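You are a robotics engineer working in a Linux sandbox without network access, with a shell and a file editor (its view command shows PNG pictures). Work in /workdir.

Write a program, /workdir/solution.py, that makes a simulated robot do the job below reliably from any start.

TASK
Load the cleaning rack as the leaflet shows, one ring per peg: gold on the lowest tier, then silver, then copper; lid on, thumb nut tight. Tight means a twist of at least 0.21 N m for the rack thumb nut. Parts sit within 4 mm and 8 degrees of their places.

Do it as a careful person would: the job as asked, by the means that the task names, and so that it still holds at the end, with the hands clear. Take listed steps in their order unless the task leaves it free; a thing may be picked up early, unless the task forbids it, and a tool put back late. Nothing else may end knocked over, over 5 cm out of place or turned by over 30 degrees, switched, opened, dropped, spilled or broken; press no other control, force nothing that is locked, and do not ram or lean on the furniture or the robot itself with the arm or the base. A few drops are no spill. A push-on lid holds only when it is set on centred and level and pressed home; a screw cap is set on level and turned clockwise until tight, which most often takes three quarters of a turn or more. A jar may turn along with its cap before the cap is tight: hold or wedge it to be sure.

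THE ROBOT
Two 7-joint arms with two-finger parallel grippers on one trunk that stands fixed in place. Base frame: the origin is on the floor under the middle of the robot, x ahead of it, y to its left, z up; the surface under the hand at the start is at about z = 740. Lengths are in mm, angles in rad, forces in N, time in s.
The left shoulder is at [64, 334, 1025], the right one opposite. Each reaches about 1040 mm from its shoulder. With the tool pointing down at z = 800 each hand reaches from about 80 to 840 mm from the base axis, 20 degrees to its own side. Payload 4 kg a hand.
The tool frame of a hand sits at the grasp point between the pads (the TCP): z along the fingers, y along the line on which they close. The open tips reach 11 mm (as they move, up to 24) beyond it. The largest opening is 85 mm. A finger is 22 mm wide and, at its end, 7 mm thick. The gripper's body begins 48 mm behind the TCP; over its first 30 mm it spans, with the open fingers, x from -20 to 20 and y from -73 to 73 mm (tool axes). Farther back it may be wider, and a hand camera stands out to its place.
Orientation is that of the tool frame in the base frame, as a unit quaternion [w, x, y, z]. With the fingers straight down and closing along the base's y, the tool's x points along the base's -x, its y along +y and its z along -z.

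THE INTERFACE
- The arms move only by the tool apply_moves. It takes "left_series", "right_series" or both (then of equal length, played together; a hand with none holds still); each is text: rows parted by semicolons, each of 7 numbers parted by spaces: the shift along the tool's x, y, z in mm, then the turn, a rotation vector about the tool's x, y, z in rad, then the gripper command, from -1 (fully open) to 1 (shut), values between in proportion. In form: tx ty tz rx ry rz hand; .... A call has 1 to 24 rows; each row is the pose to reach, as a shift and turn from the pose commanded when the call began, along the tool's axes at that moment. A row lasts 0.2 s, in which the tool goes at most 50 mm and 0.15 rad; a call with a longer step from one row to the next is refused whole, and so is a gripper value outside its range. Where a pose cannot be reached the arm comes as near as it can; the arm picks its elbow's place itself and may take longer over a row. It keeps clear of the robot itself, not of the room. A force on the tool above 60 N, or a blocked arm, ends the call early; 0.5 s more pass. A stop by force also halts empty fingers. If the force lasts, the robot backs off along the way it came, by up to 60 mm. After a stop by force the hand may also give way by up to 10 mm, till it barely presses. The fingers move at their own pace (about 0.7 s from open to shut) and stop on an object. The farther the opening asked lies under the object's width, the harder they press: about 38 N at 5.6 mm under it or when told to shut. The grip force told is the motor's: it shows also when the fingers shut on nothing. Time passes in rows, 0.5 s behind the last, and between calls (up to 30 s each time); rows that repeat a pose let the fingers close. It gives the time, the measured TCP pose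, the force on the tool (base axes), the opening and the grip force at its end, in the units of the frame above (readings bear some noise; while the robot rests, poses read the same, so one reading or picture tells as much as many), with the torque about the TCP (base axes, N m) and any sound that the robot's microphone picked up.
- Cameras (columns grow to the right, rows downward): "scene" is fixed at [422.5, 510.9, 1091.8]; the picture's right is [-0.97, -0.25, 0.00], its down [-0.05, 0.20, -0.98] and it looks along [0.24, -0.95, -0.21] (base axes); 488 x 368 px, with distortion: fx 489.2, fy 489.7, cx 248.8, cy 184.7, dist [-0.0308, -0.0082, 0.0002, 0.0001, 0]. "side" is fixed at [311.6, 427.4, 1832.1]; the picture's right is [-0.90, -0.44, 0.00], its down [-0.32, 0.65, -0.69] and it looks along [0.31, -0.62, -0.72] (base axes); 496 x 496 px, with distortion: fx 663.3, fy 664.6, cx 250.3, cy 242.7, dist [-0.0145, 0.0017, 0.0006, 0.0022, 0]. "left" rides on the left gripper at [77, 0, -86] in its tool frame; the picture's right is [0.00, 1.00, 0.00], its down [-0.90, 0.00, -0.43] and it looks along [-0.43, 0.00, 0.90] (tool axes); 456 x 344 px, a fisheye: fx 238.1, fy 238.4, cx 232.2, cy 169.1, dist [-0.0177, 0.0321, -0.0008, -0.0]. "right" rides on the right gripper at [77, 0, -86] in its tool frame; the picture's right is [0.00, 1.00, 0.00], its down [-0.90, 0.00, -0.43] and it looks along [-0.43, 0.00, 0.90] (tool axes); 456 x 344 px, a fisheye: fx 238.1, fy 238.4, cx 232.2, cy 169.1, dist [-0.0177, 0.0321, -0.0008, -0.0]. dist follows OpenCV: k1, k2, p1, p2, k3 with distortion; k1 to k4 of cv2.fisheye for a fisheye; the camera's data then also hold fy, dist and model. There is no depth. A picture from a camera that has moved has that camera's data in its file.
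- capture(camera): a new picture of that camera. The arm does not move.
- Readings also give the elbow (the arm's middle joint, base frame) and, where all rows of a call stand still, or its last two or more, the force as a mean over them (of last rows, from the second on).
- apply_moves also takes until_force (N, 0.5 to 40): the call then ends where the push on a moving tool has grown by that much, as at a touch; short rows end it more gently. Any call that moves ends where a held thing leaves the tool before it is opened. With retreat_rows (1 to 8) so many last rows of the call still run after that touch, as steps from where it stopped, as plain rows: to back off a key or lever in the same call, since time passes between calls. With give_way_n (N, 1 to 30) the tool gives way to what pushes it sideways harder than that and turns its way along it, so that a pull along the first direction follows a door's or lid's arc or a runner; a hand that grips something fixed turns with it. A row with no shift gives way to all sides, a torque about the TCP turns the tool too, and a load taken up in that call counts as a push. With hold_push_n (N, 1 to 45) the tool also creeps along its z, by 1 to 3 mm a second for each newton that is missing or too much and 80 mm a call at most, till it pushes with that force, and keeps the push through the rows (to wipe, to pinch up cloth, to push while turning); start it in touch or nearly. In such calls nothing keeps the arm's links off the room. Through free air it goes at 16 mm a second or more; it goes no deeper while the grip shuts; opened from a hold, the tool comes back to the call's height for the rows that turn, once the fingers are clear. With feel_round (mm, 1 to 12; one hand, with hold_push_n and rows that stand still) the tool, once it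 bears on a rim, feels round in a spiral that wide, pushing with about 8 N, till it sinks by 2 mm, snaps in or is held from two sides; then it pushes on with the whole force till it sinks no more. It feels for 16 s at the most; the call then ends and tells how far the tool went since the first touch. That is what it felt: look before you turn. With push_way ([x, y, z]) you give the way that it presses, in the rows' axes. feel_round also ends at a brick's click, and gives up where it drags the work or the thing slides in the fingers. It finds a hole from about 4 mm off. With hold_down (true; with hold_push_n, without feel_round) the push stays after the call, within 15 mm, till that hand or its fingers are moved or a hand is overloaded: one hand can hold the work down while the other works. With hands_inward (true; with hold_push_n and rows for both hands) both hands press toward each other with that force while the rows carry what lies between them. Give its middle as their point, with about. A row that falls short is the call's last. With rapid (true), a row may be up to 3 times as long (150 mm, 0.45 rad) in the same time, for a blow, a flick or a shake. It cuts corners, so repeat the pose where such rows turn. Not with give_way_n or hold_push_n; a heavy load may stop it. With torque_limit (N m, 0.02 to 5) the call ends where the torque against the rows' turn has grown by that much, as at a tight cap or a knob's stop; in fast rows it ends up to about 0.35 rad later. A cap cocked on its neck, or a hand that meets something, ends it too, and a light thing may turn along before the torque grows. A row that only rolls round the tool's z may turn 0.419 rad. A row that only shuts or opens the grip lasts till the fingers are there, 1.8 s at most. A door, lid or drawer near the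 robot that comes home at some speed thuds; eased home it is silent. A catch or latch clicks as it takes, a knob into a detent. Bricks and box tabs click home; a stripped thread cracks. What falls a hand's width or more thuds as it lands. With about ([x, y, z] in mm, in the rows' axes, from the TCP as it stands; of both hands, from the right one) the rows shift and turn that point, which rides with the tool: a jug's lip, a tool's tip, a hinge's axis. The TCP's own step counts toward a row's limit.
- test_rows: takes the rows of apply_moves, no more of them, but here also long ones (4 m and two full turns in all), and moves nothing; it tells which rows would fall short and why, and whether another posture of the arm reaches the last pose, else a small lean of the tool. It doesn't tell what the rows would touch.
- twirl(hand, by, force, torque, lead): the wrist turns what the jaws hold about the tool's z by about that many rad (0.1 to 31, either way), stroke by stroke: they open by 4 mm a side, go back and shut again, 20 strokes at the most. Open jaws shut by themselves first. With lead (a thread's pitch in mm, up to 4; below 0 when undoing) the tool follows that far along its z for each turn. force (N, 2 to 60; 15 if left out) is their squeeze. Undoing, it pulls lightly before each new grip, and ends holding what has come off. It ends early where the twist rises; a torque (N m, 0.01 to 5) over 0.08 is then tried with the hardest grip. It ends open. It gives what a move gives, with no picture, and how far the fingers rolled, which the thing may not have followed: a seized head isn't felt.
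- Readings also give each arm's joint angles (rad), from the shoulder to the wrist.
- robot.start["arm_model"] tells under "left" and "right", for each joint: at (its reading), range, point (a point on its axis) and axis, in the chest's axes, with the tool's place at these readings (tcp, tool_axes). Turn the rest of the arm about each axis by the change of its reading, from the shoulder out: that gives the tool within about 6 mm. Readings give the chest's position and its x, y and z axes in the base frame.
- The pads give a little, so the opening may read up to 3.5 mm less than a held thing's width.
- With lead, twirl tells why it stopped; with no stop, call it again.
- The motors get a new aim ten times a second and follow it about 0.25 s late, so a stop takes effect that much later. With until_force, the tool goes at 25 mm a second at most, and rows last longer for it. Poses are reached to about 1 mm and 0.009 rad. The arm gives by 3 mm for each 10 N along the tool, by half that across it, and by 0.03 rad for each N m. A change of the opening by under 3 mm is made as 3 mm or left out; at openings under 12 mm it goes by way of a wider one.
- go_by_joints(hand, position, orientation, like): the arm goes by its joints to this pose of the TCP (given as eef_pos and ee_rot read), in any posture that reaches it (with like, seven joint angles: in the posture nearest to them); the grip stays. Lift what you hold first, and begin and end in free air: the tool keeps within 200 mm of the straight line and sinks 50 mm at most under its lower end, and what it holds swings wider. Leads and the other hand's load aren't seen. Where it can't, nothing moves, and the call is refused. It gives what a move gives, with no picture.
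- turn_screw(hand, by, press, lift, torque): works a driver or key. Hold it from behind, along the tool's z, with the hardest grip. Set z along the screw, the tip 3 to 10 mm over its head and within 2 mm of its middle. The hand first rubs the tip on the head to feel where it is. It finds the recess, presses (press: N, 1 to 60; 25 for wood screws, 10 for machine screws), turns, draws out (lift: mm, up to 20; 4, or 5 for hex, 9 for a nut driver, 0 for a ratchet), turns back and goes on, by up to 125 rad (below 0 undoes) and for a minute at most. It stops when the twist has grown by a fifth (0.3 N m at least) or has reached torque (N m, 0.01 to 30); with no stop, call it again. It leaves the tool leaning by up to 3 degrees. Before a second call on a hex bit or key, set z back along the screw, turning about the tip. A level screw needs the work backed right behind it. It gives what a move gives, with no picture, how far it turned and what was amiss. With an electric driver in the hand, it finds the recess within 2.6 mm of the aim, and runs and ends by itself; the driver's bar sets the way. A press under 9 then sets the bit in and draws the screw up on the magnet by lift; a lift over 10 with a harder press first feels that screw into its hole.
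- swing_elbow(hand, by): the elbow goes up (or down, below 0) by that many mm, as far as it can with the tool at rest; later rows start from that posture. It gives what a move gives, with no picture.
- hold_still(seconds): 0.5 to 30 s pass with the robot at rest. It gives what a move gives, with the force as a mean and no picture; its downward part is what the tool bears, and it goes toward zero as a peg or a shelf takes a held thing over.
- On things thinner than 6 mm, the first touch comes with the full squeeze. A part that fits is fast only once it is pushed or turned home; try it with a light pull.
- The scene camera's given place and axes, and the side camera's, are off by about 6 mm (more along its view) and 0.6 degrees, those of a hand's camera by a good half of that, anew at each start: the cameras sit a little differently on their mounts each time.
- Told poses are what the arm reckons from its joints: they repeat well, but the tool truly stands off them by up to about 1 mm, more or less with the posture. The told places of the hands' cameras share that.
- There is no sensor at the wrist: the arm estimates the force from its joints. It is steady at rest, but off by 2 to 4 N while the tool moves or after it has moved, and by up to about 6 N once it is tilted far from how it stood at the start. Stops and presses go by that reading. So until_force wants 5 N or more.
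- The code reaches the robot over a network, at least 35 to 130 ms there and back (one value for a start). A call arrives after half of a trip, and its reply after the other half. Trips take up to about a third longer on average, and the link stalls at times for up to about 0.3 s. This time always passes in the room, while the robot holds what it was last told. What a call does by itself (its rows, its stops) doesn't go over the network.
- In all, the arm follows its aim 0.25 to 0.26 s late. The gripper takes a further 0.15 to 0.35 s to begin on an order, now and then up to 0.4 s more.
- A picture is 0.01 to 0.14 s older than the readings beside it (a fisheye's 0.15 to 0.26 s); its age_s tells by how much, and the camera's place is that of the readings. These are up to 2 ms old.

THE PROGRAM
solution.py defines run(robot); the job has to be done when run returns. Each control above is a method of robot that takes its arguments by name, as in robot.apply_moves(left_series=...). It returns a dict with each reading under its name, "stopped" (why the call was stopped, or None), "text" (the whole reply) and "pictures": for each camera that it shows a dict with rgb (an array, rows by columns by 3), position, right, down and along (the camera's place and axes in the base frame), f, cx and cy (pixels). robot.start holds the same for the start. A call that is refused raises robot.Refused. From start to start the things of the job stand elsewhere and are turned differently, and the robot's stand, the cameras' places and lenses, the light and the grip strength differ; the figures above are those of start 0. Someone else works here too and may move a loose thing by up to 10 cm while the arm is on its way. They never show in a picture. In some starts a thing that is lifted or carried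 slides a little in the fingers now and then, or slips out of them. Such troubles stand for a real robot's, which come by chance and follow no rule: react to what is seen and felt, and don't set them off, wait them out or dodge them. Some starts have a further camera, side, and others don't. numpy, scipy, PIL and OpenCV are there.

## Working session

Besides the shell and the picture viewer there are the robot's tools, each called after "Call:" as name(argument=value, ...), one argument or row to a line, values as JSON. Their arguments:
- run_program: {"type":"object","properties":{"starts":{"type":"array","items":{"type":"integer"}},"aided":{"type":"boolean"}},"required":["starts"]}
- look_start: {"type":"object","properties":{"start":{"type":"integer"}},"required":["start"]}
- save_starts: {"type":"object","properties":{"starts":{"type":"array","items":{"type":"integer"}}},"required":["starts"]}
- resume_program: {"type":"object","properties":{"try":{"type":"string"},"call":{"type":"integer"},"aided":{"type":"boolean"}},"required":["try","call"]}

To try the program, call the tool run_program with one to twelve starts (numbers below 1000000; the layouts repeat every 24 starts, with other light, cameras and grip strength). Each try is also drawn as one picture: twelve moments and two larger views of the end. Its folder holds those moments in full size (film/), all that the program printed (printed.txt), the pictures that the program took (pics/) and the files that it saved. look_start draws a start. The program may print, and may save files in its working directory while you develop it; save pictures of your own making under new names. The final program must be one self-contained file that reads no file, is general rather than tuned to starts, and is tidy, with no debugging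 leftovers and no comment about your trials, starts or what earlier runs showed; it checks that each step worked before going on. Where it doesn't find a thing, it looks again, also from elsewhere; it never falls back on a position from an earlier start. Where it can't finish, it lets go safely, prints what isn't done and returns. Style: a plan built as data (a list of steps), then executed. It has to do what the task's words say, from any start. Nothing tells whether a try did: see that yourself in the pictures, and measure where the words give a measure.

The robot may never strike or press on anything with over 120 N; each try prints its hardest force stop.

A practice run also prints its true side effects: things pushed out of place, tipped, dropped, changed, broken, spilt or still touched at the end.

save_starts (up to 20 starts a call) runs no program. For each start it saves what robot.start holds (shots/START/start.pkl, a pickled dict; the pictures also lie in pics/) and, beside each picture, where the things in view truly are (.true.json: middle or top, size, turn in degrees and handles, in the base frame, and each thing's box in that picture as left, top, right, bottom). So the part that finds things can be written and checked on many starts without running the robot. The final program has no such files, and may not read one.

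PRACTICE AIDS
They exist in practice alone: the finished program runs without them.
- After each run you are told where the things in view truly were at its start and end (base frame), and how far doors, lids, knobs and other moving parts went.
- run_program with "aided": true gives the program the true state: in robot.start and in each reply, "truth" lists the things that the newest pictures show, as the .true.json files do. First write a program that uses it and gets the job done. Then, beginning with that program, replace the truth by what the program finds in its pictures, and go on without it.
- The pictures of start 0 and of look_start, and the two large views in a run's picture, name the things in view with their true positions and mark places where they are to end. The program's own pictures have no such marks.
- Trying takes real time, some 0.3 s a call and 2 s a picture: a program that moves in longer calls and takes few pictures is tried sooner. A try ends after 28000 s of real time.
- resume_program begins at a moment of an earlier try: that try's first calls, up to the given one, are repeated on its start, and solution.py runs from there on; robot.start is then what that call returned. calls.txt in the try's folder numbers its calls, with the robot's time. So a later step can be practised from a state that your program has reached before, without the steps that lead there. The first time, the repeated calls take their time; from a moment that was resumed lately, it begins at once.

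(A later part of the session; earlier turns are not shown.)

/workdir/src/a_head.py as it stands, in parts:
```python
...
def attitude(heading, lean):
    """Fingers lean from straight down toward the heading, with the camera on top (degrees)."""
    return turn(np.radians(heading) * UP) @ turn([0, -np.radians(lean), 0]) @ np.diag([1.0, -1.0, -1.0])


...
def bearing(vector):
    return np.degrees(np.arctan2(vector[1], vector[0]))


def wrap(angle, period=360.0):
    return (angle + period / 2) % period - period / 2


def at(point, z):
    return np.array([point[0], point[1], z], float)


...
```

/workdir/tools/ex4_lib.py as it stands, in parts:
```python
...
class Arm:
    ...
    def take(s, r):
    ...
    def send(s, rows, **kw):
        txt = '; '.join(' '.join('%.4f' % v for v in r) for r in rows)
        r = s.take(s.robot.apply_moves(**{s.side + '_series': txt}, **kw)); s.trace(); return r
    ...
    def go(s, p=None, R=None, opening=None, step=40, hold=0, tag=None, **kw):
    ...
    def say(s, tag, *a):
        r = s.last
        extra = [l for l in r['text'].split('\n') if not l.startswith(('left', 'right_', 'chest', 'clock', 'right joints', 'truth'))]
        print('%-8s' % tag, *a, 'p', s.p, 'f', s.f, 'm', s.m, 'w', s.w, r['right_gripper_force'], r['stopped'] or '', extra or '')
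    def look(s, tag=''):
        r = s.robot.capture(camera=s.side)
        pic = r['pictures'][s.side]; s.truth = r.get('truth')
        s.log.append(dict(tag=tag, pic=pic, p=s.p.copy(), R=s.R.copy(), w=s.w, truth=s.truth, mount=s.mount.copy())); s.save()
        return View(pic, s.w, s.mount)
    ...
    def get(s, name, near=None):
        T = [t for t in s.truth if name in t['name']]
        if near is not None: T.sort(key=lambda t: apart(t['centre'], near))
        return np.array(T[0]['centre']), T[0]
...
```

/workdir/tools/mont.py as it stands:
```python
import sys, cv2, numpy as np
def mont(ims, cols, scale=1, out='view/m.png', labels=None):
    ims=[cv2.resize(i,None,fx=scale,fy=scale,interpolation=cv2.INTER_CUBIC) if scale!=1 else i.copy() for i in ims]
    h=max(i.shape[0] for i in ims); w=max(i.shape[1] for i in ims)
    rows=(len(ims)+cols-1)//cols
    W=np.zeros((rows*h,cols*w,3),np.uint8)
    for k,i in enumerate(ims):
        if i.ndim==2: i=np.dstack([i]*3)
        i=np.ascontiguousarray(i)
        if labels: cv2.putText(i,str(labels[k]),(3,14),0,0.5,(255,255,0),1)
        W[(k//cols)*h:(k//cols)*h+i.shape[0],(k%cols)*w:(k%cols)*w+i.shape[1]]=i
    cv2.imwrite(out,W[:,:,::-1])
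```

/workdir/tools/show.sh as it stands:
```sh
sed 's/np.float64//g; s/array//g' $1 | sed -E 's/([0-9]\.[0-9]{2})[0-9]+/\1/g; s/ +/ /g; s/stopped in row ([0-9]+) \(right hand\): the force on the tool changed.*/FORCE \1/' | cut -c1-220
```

```bash
cd /workdir && cat > tools/ex7.py <<'E'

def run(robot):
    sys.stdout = open('out.txt', 'w', buffering=1)
    A = Arm(robot); A.grip = 1 - 2 * 45 / 85
    def yaws():
        A.look('t'); return 'nut', A.get('nut')[1]['yaw'], A.get('nut')[1]['centre'], 'stand', A.get('stand')[1]['yaw'], 'lid', A.get('lid')[1]['yaw'], 'rel', wrap(A.get('nut')[1]['yaw'] - A.get('stand')[1]['yaw'])
    for by in (14, 5):
        r = A.take(robot.twirl(hand='right', by=by, force=10, lead=1.25)); A.say('twirl'); print(*yaws())
    A.go(A.p, attitude(60, 0)); A.go(at(A.p, 890), attitude(150, 0), hold=1, tag='back')
    A.go(opening=0, hold=1, tag='shut')
    for k in range(50):
        r = A.send([[0, 0, 0.01 * j, 0, 0, 0.05 * j, 1] for j in (1, 2)])
        print('h %.0f' % bearing(A.R[:, 0]), 'z', A.p[2], 'f', A.f, 'Mz', A.m[2], 'w', A.w, *yaws())
E
cat src/a_head.py src/b_view.py tools/ex4_lib.py tools/ex7.py > solution.py
```

```text
(no output)
```

Call:
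resume_program(
  try="016_start2",
  call=130,
  aided=true,
)

```text
start 2: the program ran to its end; ended at 398 s after 107 calls; force stops 0; side effects: rr knob is still touched; picture: runs/017_start2/film.png
truly, at the start (base frame, mm): cleaning rack stand middle [742.0, -329.0, 807.0], turned 141.0 degrees; peg tier middle [555.0, -467.0, 756.0], turned -62.0 degrees; plain gold ring middle [640.0, -128.0, 760.0], turned -90.0 degrees; plain gold ring middle [695.0, -232.0, 760.0], turned -90.0 degrees; plain gold ring middle [749.0, -179.0, 760.0], turned -86.0 degrees; peg tier middle [689.0, -506.0, 756.0], turned -73.0 degrees; plain silver ring middle [640.0, -180.0, 760.0], turned -90.0 degrees; plain silver ring middle [695.0, -128.0, 760.0], turned -90.0 degrees; plain silver ring middle [750.0, -232.0, 760.0], turned -90.0 degrees; peg tier middle [820.0, -495.0, 756.0], turned -40.0 degrees; plain copper ring middle [640.0, -232.0, 760.0], turned -90.0 degrees; plain copper ring middle [695.0, -180.0, 760.0], turned -90.0 degrees; plain copper ring middle [750.0, -128.0, 760.0], turned -90.0 degrees; rack lid middle [568.0, -323.0, 749.0], turned 22.0 degrees; rack thumb nut middle [556.0, -207.0, 749.0], turned 140.0 degrees; rouge bar middle [585.0, -15.0, 767.0], turned -96.0 degrees
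truly, at the end (base frame, mm): cleaning rack stand middle [743.0, -328.0, 808.0], turned 40.0 degrees; peg tier middle [742.0, -328.0, 830.0], turned -148.0 degrees; plain gold ring middle [640.0, -128.0, 760.0], turned -90.0 degrees; plain gold ring middle [695.0, -232.0, 760.0], turned -90.0 degrees; plain gold ring middle [749.0, -179.0, 760.0], turned -86.0 degrees; peg tier middle [742.0, -328.0, 799.0], turned -158.0 degrees; plain silver ring middle [640.0, -180.0, 760.0], turned -90.0 degrees; plain silver ring middle [695.0, -128.0, 760.0], turned -90.0 degrees; plain silver ring middle [750.0, -232.0, 760.0], turned -90.0 degrees; peg tier middle [744.0, -328.0, 768.0], turned -128.0 degrees; plain copper ring middle [640.0, -232.0, 760.0], turned -90.0 degrees; plain copper ring middle [695.0, -180.0, 760.0], turned -90.0 degrees; plain copper ring middle [750.0, -128.0, 760.0], turned -90.0 degrees; rack lid middle [742.0, -328.0, 854.0], turned -80.0 degrees; rack thumb nut middle [742.0, -328.0, 872.0], turned 88.0 degrees; rack leaflet middle [994.0, -319.0, 873.0], turned -91.0 degrees
```

```bash
cd /workdir && sed -E 's/ +/ /g' runs/017_start2/out.txt | cut -c1-220
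```

```text
twirl p [ 741.5 -328.6 889.7] f [ 0. -1.4 -0.5] m [0.36 0.08 0.08] w 44.6 0.0 ['fingers rolled: 13.998', 'strokes: 6']
nut -63.0 [742.0, -329.0, 872.0] stand 138.0 lid 20.0 rel 159.0
twirl p [ 740. -325.7 889.3] f [-0.2 -2. -0.4] m [ 0.33 -0.03 0.11] w 44.6 0.0 ['fingers rolled: 4.992', 'strokes: 4']
nut 10.0 [738.0, -326.0, 872.0] stand 129.0 lid 10.0 rel -119.0
back dt 3.4 n 14 err [ 0. 0.4 -0.1] [ 0.05 -0.25 0.13] p [ 740. -325.2 889.9] f [ 0.2 -0.8 0.3] m [ 0.2 0.18 -0.03] w 44.6 0.1 
shut dt 1.6 n 2 err [-0.6 -1.8 0.3] [ 0.14 0.08 -0. ] p [ 739.4 -327. 890.2] f [-1.6 -2.8 0.6] m [0.14 0.16 0.08] w 30.2 38.8 
h 144 z 890.2 f [-0.1 -4.3 -0.4] Mz 0.01 w 30.2 nut 5.0 [738.0, -325.0, 872.0] stand 128.0 lid 9.0 rel -123.0
h 138 z 890.3 f [-2.8 -3.8 -0.2] Mz 0.04 w 30.2 nut -1.0 [738.0, -325.0, 872.0] stand 127.0 lid 9.0 rel -128.0
h 133 z 890.3 f [-2.7 -2.5 0.5] Mz -0.06 w 30.2 nut -6.0 [738.0, -324.0, 872.0] stand 126.0 lid 7.0 rel -132.0
h 127 z 890.3 f [-3.2 -2.4 1.2] Mz -0.05 w 30.2 nut -12.0 [738.0, -324.0, 872.0] stand 126.0 lid 7.0 rel -138.0
h 121 z 890.3 f [-2.8 -2.1 1.3] Mz 0.07 w 30.2 nut -18.0 [739.0, -324.0, 872.0] stand 126.0 lid 7.0 rel -144.0
h 116 z 890.3 f [-3.7 -2.2 1.5] Mz 0.1 w 30.2 nut -23.0 [739.0, -324.0, 872.0] stand 126.0 lid 7.0 rel -149.0
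h 110 z 890.2 f [-3.7 -1.4 0.9] Mz -0.08 w 30.2 nut -29.0 [738.0, -324.0, 871.0] stand 126.0 lid 7.0 rel -155.0
h 104 z 890.4 f [-2.7 -0.6 1.5] Mz 0.12 w 30.2 nut -34.0 [739.0, -323.0, 871.0] stand 124.0 lid 6.0 rel -158.0
h 98 z 890.5 f [-1.3 0.1 2.1] Mz 0.12 w 30.2 nut -40.0 [740.0, -323.0, 872.0] stand 124.0 lid 5.0 rel -164.0
h 93 z 890.4 f [0.1 1.4 0.1] Mz 0.04 w 30.2 nut -46.0 [740.0, -323.0, 871.0] stand 123.0 lid 4.0 rel -169.0
h 87 z 890.1 f [ 1.9 -1.3 0.3] Mz -0.02 w 30.2 nut -51.0 [740.0, -324.0, 871.0] stand 120.0 lid 2.0 rel -171.0
h 81 z 890.0 f [ 1.2 -1.6 2. ] Mz 0.0 w 30.2 nut -57.0 [741.0, -324.0, 871.0] stand 120.0 lid 2.0 rel -177.0
h 76 z 889.9 f [-2.1 -1.9 3.6] Mz 0.02 w 30.2 nut -63.0 [741.0, -324.0, 871.0] stand 120.0 lid 2.0 rel 177.0
h 70 z 889.9 f [-2.2 -1.5 2.9] Mz 0.12 w 30.2 nut -68.0 [741.0, -324.0, 871.0] stand 120.0 lid 1.0 rel 172.0
h 64 z 890.0 f [-2.8 -3.1 4.2] Mz 0.04 w 30.2 nut -74.0 [741.0, -324.0, 871.0] stand 120.0 lid 1.0 rel 166.0
h 58 z 890.0 f [-3.3 -3.3 4.3] Mz 0.02 w 29.9 nut -80.0 [741.0, -323.0, 871.0] stand 120.0 lid 1.0 rel 160.0
h 53 z 890.0 f [-2.2 -1.5 3. ] Mz 0.01 w 29.9 nut -85.0 [741.0, -323.0, 871.0] stand 119.0 lid 0.0 rel 156.0
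h 47 z 889.9 f [-0.8 1.2 2.6] Mz 0.02 w 29.9 nut -91.0 [742.0, -322.0, 871.0] stand 117.0 lid -1.0 rel 152.0
h 41 z 890.0 f [-1.8 1.1 3.2] Mz 0.03 w 29.9 nut -97.0 [742.0, -322.0, 871.0] stand 117.0 lid -2.0 rel 146.0
h 36 z 890.0 f [-0.1 0.9 2.7] Mz 0.03 w 29.9 nut -102.0 [742.0, -323.0, 871.0] stand 117.0 lid -2.0 rel 141.0
h 30 z 889.9 f [0.8 1.9 2.4] Mz 0.14 w 29.9 nut -108.0 [743.0, -322.0, 871.0] stand 116.0 lid -3.0 rel 136.0
h 24 z 890.1 f [0.5 0.9 2.9] Mz 0.04 w 29.9 nut -114.0 [743.0, -323.0, 871.0] stand 116.0 lid -3.0 rel 130.0
h 18 z 890.2 f [0.2 1. 2. ] Mz -0.01 w 29.9 nut -119.0 [743.0, -323.0, 871.0] stand 116.0 lid -3.0 rel 125.0
h 12 z 890.2 f [-0.4 1.9 2.5] Mz 0.1 w 29.9 nut -125.0 [743.0, -323.0, 871.0] stand 116.0 lid -3.0 rel 119.0
h 7 z 890.3 f [-0.5 2.2 2. ] Mz -0.01 w 29.9 nut -131.0 [743.0, -324.0, 872.0] stand 115.0 lid -3.0 rel 114.0
h 1 z 890.2 f [-0.1 1.6 1.8] Mz 0.1 w 29.9 nut -137.0 [744.0, -323.0, 871.0] stand 115.0 lid -4.0 rel 108.0
h -5 z 890.4 f [-0.4 1.7 2.6] Mz 0.0 w 29.9 nut -142.0 [743.0, -324.0, 872.0] stand 114.0 lid -4.0 rel 104.0
h -10 z 890.0 f [0. 3. 2.5] Mz 0.05 w 29.9 nut -148.0 [744.0, -324.0, 871.0] stand 114.0 lid -5.0 rel 98.0
h -16 z 890.3 f [2. 1.7 2.8] Mz 0.04 w 29.9 nut -154.0 [744.0, -324.0, 872.0] stand 113.0 lid -5.0 rel 93.0
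h -22 z 890.6 f [2.7 0.7 2.5] Mz -0.04 w 29.9 nut -160.0 [744.0, -325.0, 872.0] stand 112.0 lid -6.0 rel 88.0
h -28 z 890.5 f [3.6 0.1 3. ] Mz 0.12 w 30.2 nut -165.0 [744.0, -326.0, 872.0] stand 111.0 lid -8.0 rel 84.0
h -33 z 890.6 f [4.4 0. 1.7] Mz -0.08 w 30.2 nut -171.0 [744.0, -327.0, 872.0] stand 110.0 lid -9.0 rel 79.0
h -39 z 890.5 f [ 3.8 -1.2 1.8] Mz 0.0 w 29.9 nut -177.0 [744.0, -327.0, 872.0] stand 108.0 lid -11.0 rel 75.0
h -45 z 890.4 f [ 3.5 -2.9 1.1] Mz 0.12 w 30.2 nut 178.0 [744.0, -328.0, 872.0] stand 106.0 lid -13.0 rel 72.0
h -51 z 890.6 f [ 2.3 -2.3 1.7] Mz 0.19 w 30.2 nut 172.0 [743.0, -329.0, 872.0] stand 105.0 lid -14.0 rel 67.0
h -56 z 890.8 f [ 3.2 -3.5 0.8] Mz 0.06 w 29.9 nut 166.0 [743.0, -330.0, 872.0] stand 102.0 lid -17.0 rel 64.0
h -62 z 890.7 f [ 1.8 -4.4 2. ] Mz 0.12 w 29.9 nut 161.0 [743.0, -331.0, 872.0] stand 100.0 lid -20.0 rel 61.0
h -68 z 890.6 f [ 0.3 -4.9 1.9] Mz -0.04 w 29.9 nut 155.0 [741.0, -332.0, 872.0] stand 96.0 lid -23.0 rel 59.0
h -73 z 890.5 f [-2. -5.8 2.4] Mz 0.05 w 29.9 nut 150.0 [740.0, -332.0, 872.0] stand 94.0 lid -26.0 rel 56.0
h -79 z 890.2 f [-2.1 -5.3 2.5] Mz 0.05 w 29.9 nut 144.0 [740.0, -333.0, 872.0] stand 92.0 lid -27.0 rel 52.0
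h -85 z 890.2 f [-4.3 -5.6 3.4] Mz 0.09 w 29.9 nut 139.0 [739.0, -332.0, 872.0] stand 89.0 lid -31.0 rel 50.0
h -91 z 889.8 f [-6.3 -4. 4.2] Mz 0.04 w 29.9 nut 133.0 [737.0, -331.0, 872.0] stand 85.0 lid -35.0 rel 48.0
h -96 z 889.9 f [-7. -1.5 3.4] Mz 0.16 w 29.9 nut 128.0 [737.0, -328.0, 871.0] stand 79.0 lid -40.0 rel 49.0
h -102 z 889.6 f [-2.9 1.2 3.2] Mz 0.01 w 29.9 nut 122.0 [738.0, -325.0, 871.0] stand 74.0 lid -46.0 rel 48.0
h -108 z 889.5 f [2.3 0.1 1. ] Mz 0.05 w 29.9 nut 116.0 [741.0, -326.0, 871.0] stand 68.0 lid -52.0 rel 48.0
h -113 z 889.6 f [ 3.7 -2.1 0.7] Mz 0.08 w 29.9 nut 111.0 [741.0, -329.0, 871.0] stand 62.0 lid -57.0 rel 49.0
h -120 z 889.4 f [-2.4 -5. 2.9] Mz 0.0 w 29.9 nut 105.0 [739.0, -330.0, 871.0] stand 56.0 lid -63.0 rel 49.0
h -125 z 889.5 f [-2.6 -0.9 2.2] Mz -0.03 w 29.9 nut 99.0 [738.0, -326.0, 871.0] stand 51.0 lid -69.0 rel 48.0
h -130 z 889.6 f [1.4 0. 0.7] Mz 0.01 w 29.9 nut 94.0 [741.0, -326.0, 871.0] stand 46.0 lid -74.0 rel 48.0
h -136 z 889.9 f [ 4.1 -2.7 1. ] Mz 0.05 w 29.9 nut 88.0 [742.0, -328.0, 872.0] stand 40.0 lid -80.0 rel 48.0
```

```bash
cd /workdir && tail -2 runs/017_start2/calls.txt; cat > tools/ex7.py <<'E'

def run(robot):
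    sys.stdout = open('out.txt', 'w', buffering=1)
    A = Arm(robot); A.grip = 1
    def yaws():
        A.look('t'); return 'nut', A.get('nut')[1]['yaw'], A.get('nut')[1]['centre'], 'stand', A.get('stand')[1]['yaw'], 'lid', A.get('lid')[1]['yaw'], 'rel', wrap(A.get('nut')[1]['yaw'] - A.get('stand')[1]['yaw'])
    A.go(opening=45, hold=1); print(*yaws()); c = A.get('nut')[0]
    A.go(A.p, attitude(-30, 0)); A.go(at(c, 890), attitude(60 + (A.get('nut')[1]['yaw'] - 60 - 16) % 30, 0), hold=1, tag='back')
    A.go(opening=0, hold=1, tag='shut')
    A.send([[0, 0, 0, 0, 0, 0, 1]] * 6, hold_push_n=9); A.say('push')
    for k in range(60):
        r = A.send([[0, 0, 0, 0, 0, 0.035, 1]], hold_push_n=9)
        print('h %.0f' % bearing(A.R[:, 0]), 'z', A.p[2], 'f', A.f, 'Mz', A.m[2], 'w', A.w, *(yaws() if k % 2 else ()), r.get('sound', ''), [k for k in r if not k.startswith(('left', 'right', 'chest', 'truth', 'text', 'pictures', 'clock', 'stopped'))])
    A.go(opening=45, hold=1); print(*yaws())
E
cat src/a_head.py src/b_view.py tools/ex4_lib.py tools/ex7.py > solution.py
```

```text
236 397.9 s apply_moves
237 398.0 s capture
```

Call:
resume_program(
  try="017_start2",
  call=237,
  aided=true,
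)

```text
start 2: the program ran to its end; ended at 464 s after 98 calls; force stops 0; side effects: none; picture: runs/018_start2/film.png
truly, at the start (base frame, mm): cleaning rack stand middle [742.0, -329.0, 807.0], turned 141.0 degrees; peg tier middle [555.0, -467.0, 756.0], turned -62.0 degrees; plain gold ring middle [640.0, -128.0, 760.0], turned -90.0 degrees; plain gold ring middle [695.0, -232.0, 760.0], turned -90.0 degrees; plain gold ring middle [749.0, -179.0, 760.0], turned -86.0 degrees; peg tier middle [689.0, -506.0, 756.0], turned -73.0 degrees; plain silver ring middle [640.0, -180.0, 760.0], turned -90.0 degrees; plain silver ring middle [695.0, -128.0, 760.0], turned -90.0 degrees; plain silver ring middle [750.0, -232.0, 760.0], turned -90.0 degrees; peg tier middle [820.0, -495.0, 756.0], turned -40.0 degrees; plain copper ring middle [640.0, -232.0, 760.0], turned -90.0 degrees; plain copper ring middle [695.0, -180.0, 760.0], turned -90.0 degrees; plain copper ring middle [750.0, -128.0, 760.0], turned -90.0 degrees; rack lid middle [568.0, -323.0, 749.0], turned 22.0 degrees; rack thumb nut middle [556.0, -207.0, 749.0], turned 140.0 degrees; rouge bar middle [585.0, -15.0, 767.0], turned -96.0 degrees
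truly, at the end (base frame, mm): cleaning rack stand middle [749.0, -329.0, 807.0], turned 20.0 degrees; peg tier middle [749.0, -329.0, 829.0], turned -169.0 degrees; plain gold ring middle [640.0, -128.0, 760.0], turned -90.0 degrees; plain gold ring middle [695.0, -232.0, 760.0], turned -90.0 degrees; plain gold ring middle [749.0, -179.0, 760.0], turned -86.0 degrees; peg tier middle [749.0, -329.0, 798.0], turned -178.0 degrees; plain silver ring middle [640.0, -180.0, 760.0], turned -90.0 degrees; plain silver ring middle [695.0, -128.0, 760.0], turned -90.0 degrees; plain silver ring middle [750.0, -232.0, 760.0], turned -90.0 degrees; peg tier middle [749.0, -330.0, 767.0], turned -148.0 degrees; plain copper ring middle [640.0, -232.0, 760.0], turned -90.0 degrees; plain copper ring middle [695.0, -180.0, 760.0], turned -90.0 degrees; plain copper ring middle [750.0, -128.0, 760.0], turned -90.0 degrees; rack lid middle [749.0, -329.0, 853.0], turned -101.0 degrees; rack thumb nut middle [749.0, -329.0, 871.0], turned 32.0 degrees; rack leaflet middle [994.0, -319.0, 873.0], turned -91.0 degrees
```

```bash
cd /workdir && sed -E 's/ +/ /g' runs/018_start2/out.txt | cut -c1-220
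```

```text
nut 88.0 [744.0, -327.0, 871.0] stand 40.0 lid -80.0 rel 48.0
back dt 3.7 n 15 err [ 0.5 -0.9 0.6] [-0.07 0.09 0.14] p [ 744.5 -327.9 890.6] f [-1.9 -2.3 -0.1] m [ 0.33 -0.21 -0.01] w 44.6 0.1 
shut dt 1.5 n 2 err [-0.6 0.4 0.1] [0.09 0.07 0. ] p [ 743.9 -327.5 890.7] f [-4.7 -1.7 0.7] m [ 0.35 -0.14 0.04] w 30.2 39.2 
push p [ 743.8 -327.4 890.7] f [-7.9 -2.3 8.9] m [ 0.32 -0.01 0.03] w 30.2 38.9 
h 70 z 890.9 f [-7.4 -0.9 9.2] Mz 0.07 w 30.2 []
h 68 z 890.7 f [-4.3 0.1 8.3] Mz 0.15 w 30.2 nut 84.0 [745.0, -325.0, 871.0] stand 37.0 lid -83.0 rel 47.0 []
h 66 z 890.8 f [-4.2 0.4 8. ] Mz 0.11 w 30.2 []
h 64 z 890.8 f [-5.1 0.5 9.4] Mz 0.2 w 30.2 nut 81.0 [746.0, -325.0, 871.0] stand 36.0 lid -84.0 rel 45.0 []
h 62 z 890.8 f [-5. 0.1 9.3] Mz 0.13 w 30.2 []
h 60 z 890.8 f [-4.9 -0.2 9.5] Mz 0.11 w 30.2 nut 77.0 [746.0, -325.0, 871.0] stand 36.0 lid -84.0 rel 41.0 []
h 58 z 890.7 f [-2.2 -0.3 9.2] Mz 0.16 w 30.2 []
h 56 z 890.7 f [-2. -0.1 9.1] Mz 0.14 w 30.2 nut 73.0 [746.0, -325.0, 871.0] stand 36.0 lid -84.0 rel 37.0 []
h 55 z 890.7 f [-1.6 -0.3 8.8] Mz 0.18 w 30.2 []
h 52 z 890.7 f [-1.6 -0.3 9.6] Mz 0.34 w 30.2 nut 69.0 [746.0, -325.0, 871.0] stand 35.0 lid -85.0 rel 34.0 []
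h 50 z 890.6 f [-2.8 -0.8 8.9] Mz 0.25 w 30.2 []
h 49 z 890.5 f [-2.4 -0.5 8. ] Mz 0.27 w 29.9 nut 68.0 [746.0, -325.0, 871.0] stand 35.0 lid -85.0 rel 33.0 []
h 46 z 890.4 f [-2.9 -0.2 9.6] Mz 0.26 w 29.9 []
h 44 z 890.3 f [-1.9 -0.2 7.2] Mz 0.19 w 29.9 nut 65.0 [746.0, -325.0, 871.0] stand 35.0 lid -85.0 rel 30.0 []
h 42 z 890.3 f [-3.3 0.2 9.3] Mz 0.23 w 29.9 []
h 40 z 890.2 f [-0.8 0.7 7.9] Mz 0.36 w 29.9 nut 63.0 [746.0, -324.0, 871.0] stand 35.0 lid -85.0 rel 28.0 []
h 39 z 890.2 f [-1.8 0.5 10. ] Mz 0.35 w 29.9 []
h 37 z 890.2 f [-1.9 1. 8.9] Mz 0.38 w 29.9 nut 60.0 [746.0, -325.0, 871.0] stand 34.0 lid -86.0 rel 26.0 []
h 35 z 890.1 f [-0.9 1.2 9.6] Mz 0.49 w 29.9 []
h 32 z 890.1 f [-0.6 1.4 10.3] Mz 0.51 w 29.9 nut 57.0 [747.0, -324.0, 871.0] stand 33.0 lid -87.0 rel 24.0 []
h 30 z 889.6 f [0.4 0.5 8.7] Mz 0.38 w 29.9 []
h 28 z 889.6 f [-0.6 1.5 9.3] Mz 0.41 w 29.9 nut 54.0 [748.0, -325.0, 871.0] stand 32.0 lid -88.0 rel 22.0 []
h 26 z 889.6 f [0.5 0. 8.2] Mz 0.39 w 30.2 []
h 24 z 889.5 f [0.2 0. 9. ] Mz 0.42 w 30.2 nut 51.0 [748.0, -325.0, 871.0] stand 31.0 lid -89.0 rel 20.0 []
h 23 z 889.5 f [-0.4 -0.8 8.4] Mz 0.56 w 30.2 []
h 20 z 889.3 f [ 1.1 -0.1 9.8] Mz 0.45 w 30.2 nut 49.0 [748.0, -325.0, 871.0] stand 31.0 lid -90.0 rel 18.0 []
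h 18 z 889.2 f [-0.1 -0.4 7.6] Mz 0.4 w 30.2 []
h 16 z 889.1 f [-1.1 -0.4 9.1] Mz 0.44 w 30.2 nut 48.0 [748.0, -325.0, 871.0] stand 30.0 lid -90.0 rel 18.0 []
h 14 z 888.9 f [-1. 0. 9.2] Mz 0.5 w 30.2 []
h 12 z 888.8 f [-1.3 -0.2 8.8] Mz 0.42 w 30.2 nut 48.0 [748.0, -325.0, 871.0] stand 30.0 lid -90.0 rel 18.0 []
h 10 z 888.7 f [-1.4 -0.4 8.2] Mz 0.3 w 30.2 []
h 8 z 888.4 f [-0.9 -0.2 8. ] Mz 0.27 w 30.2 nut 47.0 [748.0, -325.0, 871.0] stand 30.0 lid -90.0 rel 17.0 []
h 6 z 888.2 f [-0.8 -0.4 8.9] Mz 0.24 w 30.2 []
h 4 z 888.0 f [-0.1 -0.2 8.2] Mz 0.32 w 29.9 nut 47.0 [748.0, -325.0, 871.0] stand 30.0 lid -90.0 rel 17.0 []
h 2 z 887.9 f [-1.4 0.2 9.1] Mz 0.36 w 29.9 []
h 0 z 888.0 f [-0.2 -0.3 8.2] Mz 0.33 w 29.9 nut 46.0 [748.0, -325.0, 871.0] stand 30.0 lid -90.0 rel 16.0 []
h -2 z 887.9 f [-1. 0.8 8.6] Mz 0.36 w 29.9 []
h -4 z 887.7 f [-0.7 -0.3 8.4] Mz 0.38 w 29.9 nut 44.0 [749.0, -325.0, 871.0] stand 29.0 lid -92.0 rel 15.0 []
h -6 z 887.6 f [-0.3 0. 9.3] Mz 0.39 w 29.9 []
h -8 z 887.6 f [ 2.1 -1.5 9.3] Mz 0.44 w 30.2 nut 42.0 [749.0, -326.0, 871.0] stand 26.0 lid -94.0 rel 16.0 []
h -10 z 887.5 f [-1.2 -0.7 8.7] Mz 0.39 w 30.2 []
h -12 z 887.4 f [ 0.1 -0.3 8.9] Mz 0.5 w 30.2 nut 39.0 [749.0, -327.0, 871.0] stand 24.0 lid -96.0 rel 15.0 []
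h -14 z 887.2 f [-0.3 0.6 9.3] Mz 0.39 w 30.2 []
h -16 z 887.1 f [ 0.4 -0.4 9.2] Mz 0.33 w 30.2 nut 38.0 [749.0, -327.0, 871.0] stand 24.0 lid -96.0 rel 14.0 []
h -18 z 887.1 f [ 0.4 -1.4 8.3] Mz 0.44 w 30.2 []
h -20 z 886.9 f [ 0.1 -1.3 9.1] Mz 0.34 w 30.2 nut 38.0 [749.0, -327.0, 871.0] stand 24.0 lid -96.0 rel 14.0 []
h -22 z 886.8 f [ 0.8 -1.6 8.1] Mz 0.42 w 30.2 []
h -24 z 886.7 f [-0.6 -1. 9.4] Mz 0.3 w 30.2 nut 37.0 [749.0, -327.0, 871.0] stand 24.0 lid -97.0 rel 13.0 []
h -26 z 886.4 f [ 0.4 -1. 7.2] Mz 0.27 w 29.9 []
h -28 z 886.3 f [ 0.1 -1. 8. ] Mz 0.31 w 29.9 nut 37.0 [749.0, -327.0, 871.0] stand 24.0 lid -97.0 rel 13.0 []
h -30 z 886.1 f [-0.4 -0.7 8.3] Mz 0.48 w 29.9 []
h -32 z 886.0 f [ 0.4 -1. 8.4] Mz 0.36 w 29.9 nut 37.0 [749.0, -327.0, 871.0] stand 24.0 lid -97.0 rel 13.0 []
h -34 z 885.9 f [-0.1 -1.3 8.8] Mz 0.33 w 29.9 []
h -36 z 885.9 f [-0.2 -1. 8.3] Mz 0.5 w 29.9 nut 36.0 [749.0, -327.0, 871.0] stand 23.0 lid -97.0 rel 13.0 []
h -38 z 885.8 f [ 2.3 -0.8 8.3] Mz 0.35 w 29.9 []
h -40 z 885.5 f [ 3.2 -2.2 8.9] Mz 0.29 w 30.2 nut 33.0 [749.0, -329.0, 871.0] stand 21.0 lid -100.0 rel 12.0 []
h -42 z 885.4 f [ 0.7 -1.8 9.4] Mz 0.37 w 30.2 []
h -44 z 885.3 f [ 0.1 -2.3 9.3] Mz 0.49 w 30.2 nut 32.0 [749.0, -329.0, 871.0] stand 20.0 lid -100.0 rel 12.0 []
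h -46 z 885.1 f [ 0.4 -2.4 9.1] Mz 0.42 w 30.2 []
h -48 z 885.1 f [ 0.1 -1. 8.1] Mz 0.34 w 30.2 nut 32.0 [749.0, -329.0, 871.0] stand 20.0 lid -101.0 rel 12.0 []
nut 32.0 [749.0, -329.0, 871.0] stand 20.0 lid -101.0 rel 12.0
```

```bash
cd /workdir && cat > tools/ex7.py <<'E'

def run(robot):
    sys.stdout = open('out.txt', 'w', buffering=1)
    A = Arm(robot); A.grip = 1 - 2 * 45 / 85
    def yaws():
        A.look('t'); return 'nut', A.get('nut')[1]['yaw'], A.get('nut')[1]['centre'], 'stand', A.get('stand')[1]['yaw'], 'lid', A.get('lid')[1]['yaw'], 'rel', wrap(A.get('nut')[1]['yaw'] - A.get('stand')[1]['yaw'])
    print(*yaws()); c = np.array([725.7, -372.7, 873.0])
    def regrip():
        A.go(opening=45, hold=1); yaws()
        A.go(at(c, 890), attitude(45 + (A.get('nut')[1]['yaw'] - 45 - 16) % 30, 0), hold=1, tag='back')
        A.go(opening=0, hold=1, tag='shut')
    M = []
    for k in range(12):
        A.send([[0, 0, 0, 0, 0, -0.035, A.grip]]); M.append(A.m[2])
    print('base', M, np.mean(M))
    regrip()
    A.send([[0, 0, 0, 0, 0, 0, 1]] * 6, hold_push_n=7); A.say('push')
    for k in range(44):
        r = A.send([[0, 0, 0, 0, 0, 0.035, 1]], hold_push_n=7)
        print('h %.0f' % bearing(A.R[:, 0]), 'z', A.p[2], 'f', A.f, 'Mz', A.m[2], 'w', A.w, *(yaws() if k % 2 else ()))
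    for step in (0.1, 0.2, 0.4):
        regrip()
        A.send([[0, 0, 0, 0, 0, 0, 1]] * 6, hold_push_n=7); A.say('push')
        r = A.send([[0, 0, 0, 0, 0, step * j, 1] for j in range(1, int(1.6 / step) + 1)], hold_push_n=7)
        print('fast', step, 'z', A.p[2], 'f', A.f, 'Mz', A.m[2], 'w', A.w, *yaws())
    A.go(opening=45, hold=1); print(*yaws())
E
cat src/a_head.py src/b_view.py tools/ex4_lib.py tools/ex7.py > solution.py
```

```text
(no output)
```

Call:
resume_program(
  try="012_start10",
  call=142,
  aided=true,
)

```text
start 10: the program ran to its end; ended at 474 s after 107 calls; force stops 0; side effects: none; picture: runs/019_start10/film.png
truly, at the start (base frame, mm): cleaning rack stand middle [722.0, -375.0, 807.0], turned -140.0 degrees; peg tier middle [560.0, -605.0, 756.0], turned 54.0 degrees; plain gold ring middle [640.0, -178.0, 760.0], turned -90.0 degrees; plain gold ring middle [695.0, -282.0, 760.0], turned -90.0 degrees; plain gold ring middle [750.0, -230.0, 760.0], turned -90.0 degrees; peg tier middle [705.0, -545.0, 756.0], turned -65.0 degrees; plain silver ring middle [640.0, -230.0, 760.0], turned -90.0 degrees; plain silver ring middle [695.0, -178.0, 760.0], turned -90.0 degrees; plain silver ring middle [750.0, -282.0, 760.0], turned -90.0 degrees; peg tier middle [820.0, -545.0, 756.0], turned -40.0 degrees; plain copper ring middle [640.0, -282.0, 760.0], turned -90.0 degrees; plain copper ring middle [695.0, -230.0, 760.0], turned -90.0 degrees; plain copper ring middle [750.0, -178.0, 760.0], turned -90.0 degrees; rack lid middle [587.0, -404.0, 749.0], turned -96.0 degrees; rack thumb nut middle [547.0, -273.0, 749.0], turned -131.0 degrees; transformer cover middle [565.0, -720.0, 766.0], turned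 -90.0 degrees
truly, at the end (base frame, mm): cleaning rack stand middle [723.0, -371.0, 807.0], turned 110.0 degrees; peg tier middle [723.0, -371.0, 829.0], turned -33.0 degrees; plain gold ring middle [640.0, -178.0, 760.0], turned -90.0 degrees; plain gold ring middle [695.0, -282.0, 760.0], turned -90.0 degrees; plain gold ring middle [750.0, -230.0, 760.0], turned -90.0 degrees; peg tier middle [724.0, -372.0, 798.0], turned -162.0 degrees; plain silver ring middle [640.0, -230.0, 760.0], turned -90.0 degrees; plain silver ring middle [695.0, -178.0, 760.0], turned -90.0 degrees; plain silver ring middle [750.0, -282.0, 760.0], turned -90.0 degrees; peg tier middle [724.0, -372.0, 767.0], turned -138.0 degrees; plain copper ring middle [640.0, -282.0, 760.0], turned -90.0 degrees; plain copper ring middle [695.0, -230.0, 760.0], turned -90.0 degrees; plain copper ring middle [750.0, -178.0, 760.0], turned -90.0 degrees; rack lid middle [723.0, -372.0, 853.0], turned 156.0 degrees; rack thumb nut middle [723.0, -371.0, 871.0], turned 139.0 degrees; rack leaflet middle [996.0, -374.0, 873.0], turned -91.0 degrees
```

```bash
cd /workdir && sed -E 's/ +/ /g; s/np.float64//g' runs/019_start10/out.txt | cut -c1-220
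```

```text
nut -76.0 [726.0, -373.0, 871.0] stand -147.0 lid -99.0 rel 71.0
base [(0.06), (0.1), (0.05), (-0.05), (-0.06), (-0.04), (-0.08), (-0.07), (0.0), (-0.01), (-0.02), (0.02)] -0.008333333333333333
back dt 1.9 n 6 err [0.2 0.6 0.8] [-0.37 0.19 -0.15] p [ 725.9 -372.1 890.8] f [ 0.6 -2. 0.4] m [0.3 0.04 0.07] w 45.1 0.1 
shut dt 1.6 n 2 err [-0.1 -0.5 -0.6] [-0.06 0.1 0.1 ] p [ 725.8 -372.6 890.2] f [ 1.7 -1.5 0.8] m [ 0.19 0.15 -0.1 ] w 30.1 24.6 
push p [ 725.8 -372.7 890.2] f [-0.9 -1.6 7.2] m [ 0.31 0.3 -0.05] w 30.1 24.4 
h 56 z 890.2 f [-2.1 -0.4 7.9] Mz -0.09 w 30.1
h 54 z 890.2 f [-2.4 -0.6 6.1] Mz 0.0 w 30.1 nut -79.0 [726.0, -373.0, 871.0] stand -147.0 lid -99.0 rel 68.0
h 52 z 890.2 f [-1.9 -1.8 5.6] Mz 0.07 w 30.1
h 50 z 890.2 f [-1.1 -1.8 7.8] Mz 0.01 w 30.1 nut -83.0 [726.0, -373.0, 871.0] stand -147.0 lid -99.0 rel 64.0
h 48 z 890.2 f [-0.6 -3.3 7. ] Mz 0.06 w 30.1
h 47 z 890.2 f [-1.2 -3.1 7.1] Mz 0.08 w 30.1 nut -87.0 [726.0, -373.0, 871.0] stand -147.0 lid -99.0 rel 60.0
h 44 z 890.1 f [-0.6 -1.7 6.1] Mz 0.21 w 30.1
h 42 z 890.1 f [-0.8 -1.8 7. ] Mz 0.06 w 30.1 nut -92.0 [726.0, -373.0, 871.0] stand -147.0 lid -99.0 rel 55.0
h 40 z 890.1 f [-1.6 -3.5 8. ] Mz 0.12 w 30.1
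h 38 z 890.0 f [-2.4 -1.2 6.5] Mz 0.2 w 30.1 nut -95.0 [726.0, -373.0, 871.0] stand -147.0 lid -100.0 rel 52.0
h 36 z 890.0 f [-2. -1.3 7. ] Mz 0.22 w 30.1
h 34 z 890.0 f [-2.7 -0.6 6.8] Mz 0.11 w 30.1 nut -99.0 [726.0, -373.0, 871.0] stand -147.0 lid -100.0 rel 48.0
h 33 z 889.9 f [-0.5 0.2 6.4] Mz 0.18 w 30.1
h 31 z 889.9 f [-1.4 -1.6 7.1] Mz 0.24 w 30.1 nut -103.0 [726.0, -373.0, 871.0] stand -147.0 lid -100.0 rel 44.0
h 29 z 889.8 f [-3.1 -1.1 8.7] Mz 0.27 w 30.1
h 27 z 889.8 f [-2. -2.3 7.4] Mz 0.29 w 30.1 nut -106.0 [726.0, -373.0, 871.0] stand -147.0 lid -100.0 rel 41.0
h 25 z 889.8 f [ 0.2 -1.7 8.3] Mz 0.31 w 30.1
h 22 z 889.7 f [ 0.7 -1.2 6.8] Mz 0.31 w 30.4 nut -109.0 [726.0, -373.0, 871.0] stand -147.0 lid -100.0 rel 38.0
h 21 z 889.5 f [ 0.2 -1. 6.8] Mz 0.25 w 30.4
h 19 z 889.5 f [-0.2 -2.2 6.1] Mz 0.38 w 30.4 nut -112.0 [726.0, -372.0, 871.0] stand -148.0 lid -101.0 rel 36.0
h 17 z 889.4 f [ 0.3 -2.7 6.4] Mz 0.4 w 30.4
h 14 z 889.3 f [-0.8 -2.3 6.2] Mz 0.32 w 30.4 nut -114.0 [726.0, -372.0, 871.0] stand -148.0 lid -101.0 rel 34.0
h 13 z 889.1 f [-1. -2.5 7.2] Mz 0.17 w 30.4
h 10 z 888.5 f [-1.1 -1.6 8.3] Mz 0.29 w 30.4 nut -115.0 [726.0, -372.0, 871.0] stand -148.0 lid -101.0 rel 33.0
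h 9 z 888.2 f [-0.2 -0.9 5.9] Mz 0.19 w 30.4
h 6 z 888.2 f [ 0.2 -0.4 5.4] Mz 0.2 w 30.4 nut -115.0 [726.0, -372.0, 871.0] stand -148.0 lid -101.0 rel 33.0
h 4 z 888.0 f [1.8 0.5 5.4] Mz 0.05 w 30.4
h 2 z 887.7 f [-1.2 -0.1 7.5] Mz 0.06 w 30.4 nut -115.0 [726.0, -372.0, 871.0] stand -148.0 lid -101.0 rel 33.0
h 0 z 887.6 f [ 1.4 -0.7 7.1] Mz 0.14 w 30.1
h -2 z 887.4 f [ 0.8 -1.4 6.4] Mz 0.22 w 30.1 nut -115.0 [726.0, -372.0, 871.0] stand -148.0 lid -102.0 rel 33.0
h -3 z 887.3 f [-0.3 -1. 7.2] Mz 0.17 w 30.1
h -6 z 887.1 f [1.5 0.1 8. ] Mz 0.17 w 30.1 nut -116.0 [726.0, -372.0, 871.0] stand -148.0 lid -102.0 rel 32.0
h -7 z 887.1 f [ 0.5 -1.8 6.7] Mz 0.31 w 30.1
h -10 z 887.1 f [ 0.8 -1. 6.7] Mz 0.22 w 30.4 nut -117.0 [726.0, -372.0, 871.0] stand -149.0 lid -102.0 rel 32.0
h -12 z 886.9 f [ 0.3 -2.8 6.6] Mz 0.21 w 30.4
h -14 z 886.8 f [-0.5 -2.7 6. ] Mz 0.11 w 30.4 nut -117.0 [726.0, -372.0, 871.0] stand -149.0 lid -102.0 rel 32.0
h -16 z 886.6 f [-1.2 -2.7 7.1] Mz 0.34 w 30.4
h -18 z 886.3 f [ 0.3 -2.5 6.7] Mz 0.34 w 30.4 nut -117.0 [726.0, -372.0, 871.0] stand -149.0 lid -102.0 rel 32.0
h -20 z 886.2 f [-1.6 -1.3 5.3] Mz 0.12 w 30.4
h -22 z 886.0 f [-0.8 0. 5.6] Mz 0.17 w 30.4 nut -117.0 [726.0, -372.0, 871.0] stand -149.0 lid -102.0 rel 32.0
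h -24 z 885.8 f [ 0. -1. 6.4] Mz 0.1 w 30.1
h -26 z 885.7 f [0.1 0.7 6.8] Mz 0.19 w 30.1 nut -118.0 [726.0, -372.0, 871.0] stand -149.0 lid -102.0 rel 31.0
h -28 z 885.5 f [-0.8 -0.9 6.7] Mz 0.23 w 30.1
h -30 z 885.4 f [-0.1 -1.1 5.4] Mz 0.11 w 30.1 nut -118.0 [726.0, -372.0, 871.0] stand -149.0 lid -102.0 rel 31.0
back dt 3.0 n 12 err [ 0.2 -0.8 -5.1] [ 0.15 -0.06 0.82] p [ 725.9 -373.5 884.9] f [ 1. -0.7 0.8] m [0.13 0.18 0. ] w 44.8 0.1 
shut dt 1.6 n 2 err [-0.6 0.3 0.7] [0. 0. 0.] p [ 725.3 -373.2 885.6] f [-0.4 -0.5 1.1] m [ 0.29 0.02 -0.07] w 30.4 25.2 
push p [ 725.3 -373.2 885.6] f [-2.1 -0.8 7.7] m [ 0.33 0.13 -0.1 ] w 30.4 24.8 
fast 0.1 z 879.0 f [ 1.9 -0.5 5.5] Mz 0.18 w 30.1 nut -128.0 [729.0, -374.0, 871.0] stand -159.0 lid -112.0 rel 31.0
back dt 4.1 n 17 err [-1.7 -0.4 -4.2] [ 0.25 -0.38 0.34] p [ 724. -373.1 885.8] f [-1. -0.1 0.8] m [ 0.1 -0.08 -0.1 ] w 44.8 0.0 
shut dt 1.6 n 2 err [ 1.8 -1.4 1.6] [-0.32 0.07 0.06] p [ 725.8 -374.5 887.4] f [ 1.4 -3.3 2.7] m [ 0.48 -0.24 -0.09] w 30.4 24.3 
push p [ 726.2 -374.6 887.1] f [ 1.5 -3.8 7.1] m [ 0.48 -0.23 -0.07] w 30.4 25.1 
fast 0.2 z 882.6 f [ 0.6 -2.4 4.9] Mz 0.24 w 30.4 nut -177.0 [724.0, -373.0, 871.0] stand 153.0 lid -161.0 rel 30.0
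back dt 2.8 n 11 err [-1. 0.2 -2.9] [-0.16 -0.2 0.33] p [ 724.7 -372.5 887.1] f [-1. -2. 1.8] m [ 0.36 -0.11 -0.02] w 44.8 0.2 
shut dt 1.6 n 2 err [-0.1 0.2 -0.2] [ 0.05 -0.11 -0. ] p [ 724.6 -372.3 886.9] f [-1.3 -1.8 1.7] m [ 0.3 -0.16 -0.02] w 30.1 24.7 
push p [ 724.6 -372.3 886.9] f [-3. -2. 7.5] m [ 0.38 -0.06 -0.01] w 30.1 24.3 
fast 0.4 z 882.3 f [-0.1 -2.4 5.6] Mz 0.28 w 30.1 nut 139.0 [723.0, -371.0, 871.0] stand 110.0 lid 156.0 rel 29.0
nut 139.0 [723.0, -371.0, 871.0] stand 110.0 lid 156.0 rel 29.0
```

```bash
cd /workdir && python3 - <<'E'
import pickle,sys
sys.path.insert(0,'tools')
from mont import mont
ims=[];lab=[]
for r in ['007_start4','008_start5','008_start7','008_start13','008_start15']:
    L=pickle.load(open(f'runs/{r}/log.pkl','rb'))
    if r=='008_start5': print([(l['tag'],l['pic']['position']) for l in L])
    for t in ('stand','lid','pad'):
        l=[l for l in L if l['tag'].startswith(t)][0]; ims.append(l['pic']['rgb']); lab.append(r+l['tag']+' %d'%l['pic']['position'][2])
mont(ims,3,0.9,labels=lab)
E
```

```text
[('survey', array([ 660.5, -519.8, 1109.2])), ('survey', array([ 660.9, -378.8, 1110.1])), ('survey', array([ 661.4, -240. , 1108.7])), ('stand', array([ 690.5, -448.2, 1041. ])), ('stand', array([ 691.2, -448. , 1030.5])), ('stand', array([ 691.3, -448.1, 1028.9])), ('stand', array([ 620.3, -448.5, 1030. ])), ('tier', array([ 568.6, -645.6, 1029.4])), ('tier', array([ 809.4, -467.6, 1029.9])), ('tier', array([ 763. , -647.2, 1029.2])), ('tier', array([ 567.9, -645.7, 1029.6])), ('tierlow', array([ 568.4, -645.1,  928.7])), ('tierlow', array([ 567.4, -644.9,  930.8])), ('tierlow', array([ 569.3, -645.7,  929. ])), ('tierlow', array([ 566.9, -644.4,  929.9])), ('tier', array([ 568.8, -645.3, 1029.7])), ('lid', array([ 571.6, -447.1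, 1029.5])), ('lidlow', array([ 571.8, -447.5,  919.5])), ('lid', array([ 572.1, -447.8, 1029.6])), ('nut', array([ 567.9, -235. , 1030.3])), ('nutlow', array([ 566.1, -235.1,  919.5])), ('nut', array([ 567.9, -236.2, 1030.6])), ('pad', array([ 696.5, -278.1, 1029.5])), ('pad', array([ 696.1, -279.3,  960.3])), ('padlow', array([ 696.5, -228.9,  924.2])), ('padlow', array([ 641.6, -279.9,  924.2]))]
```

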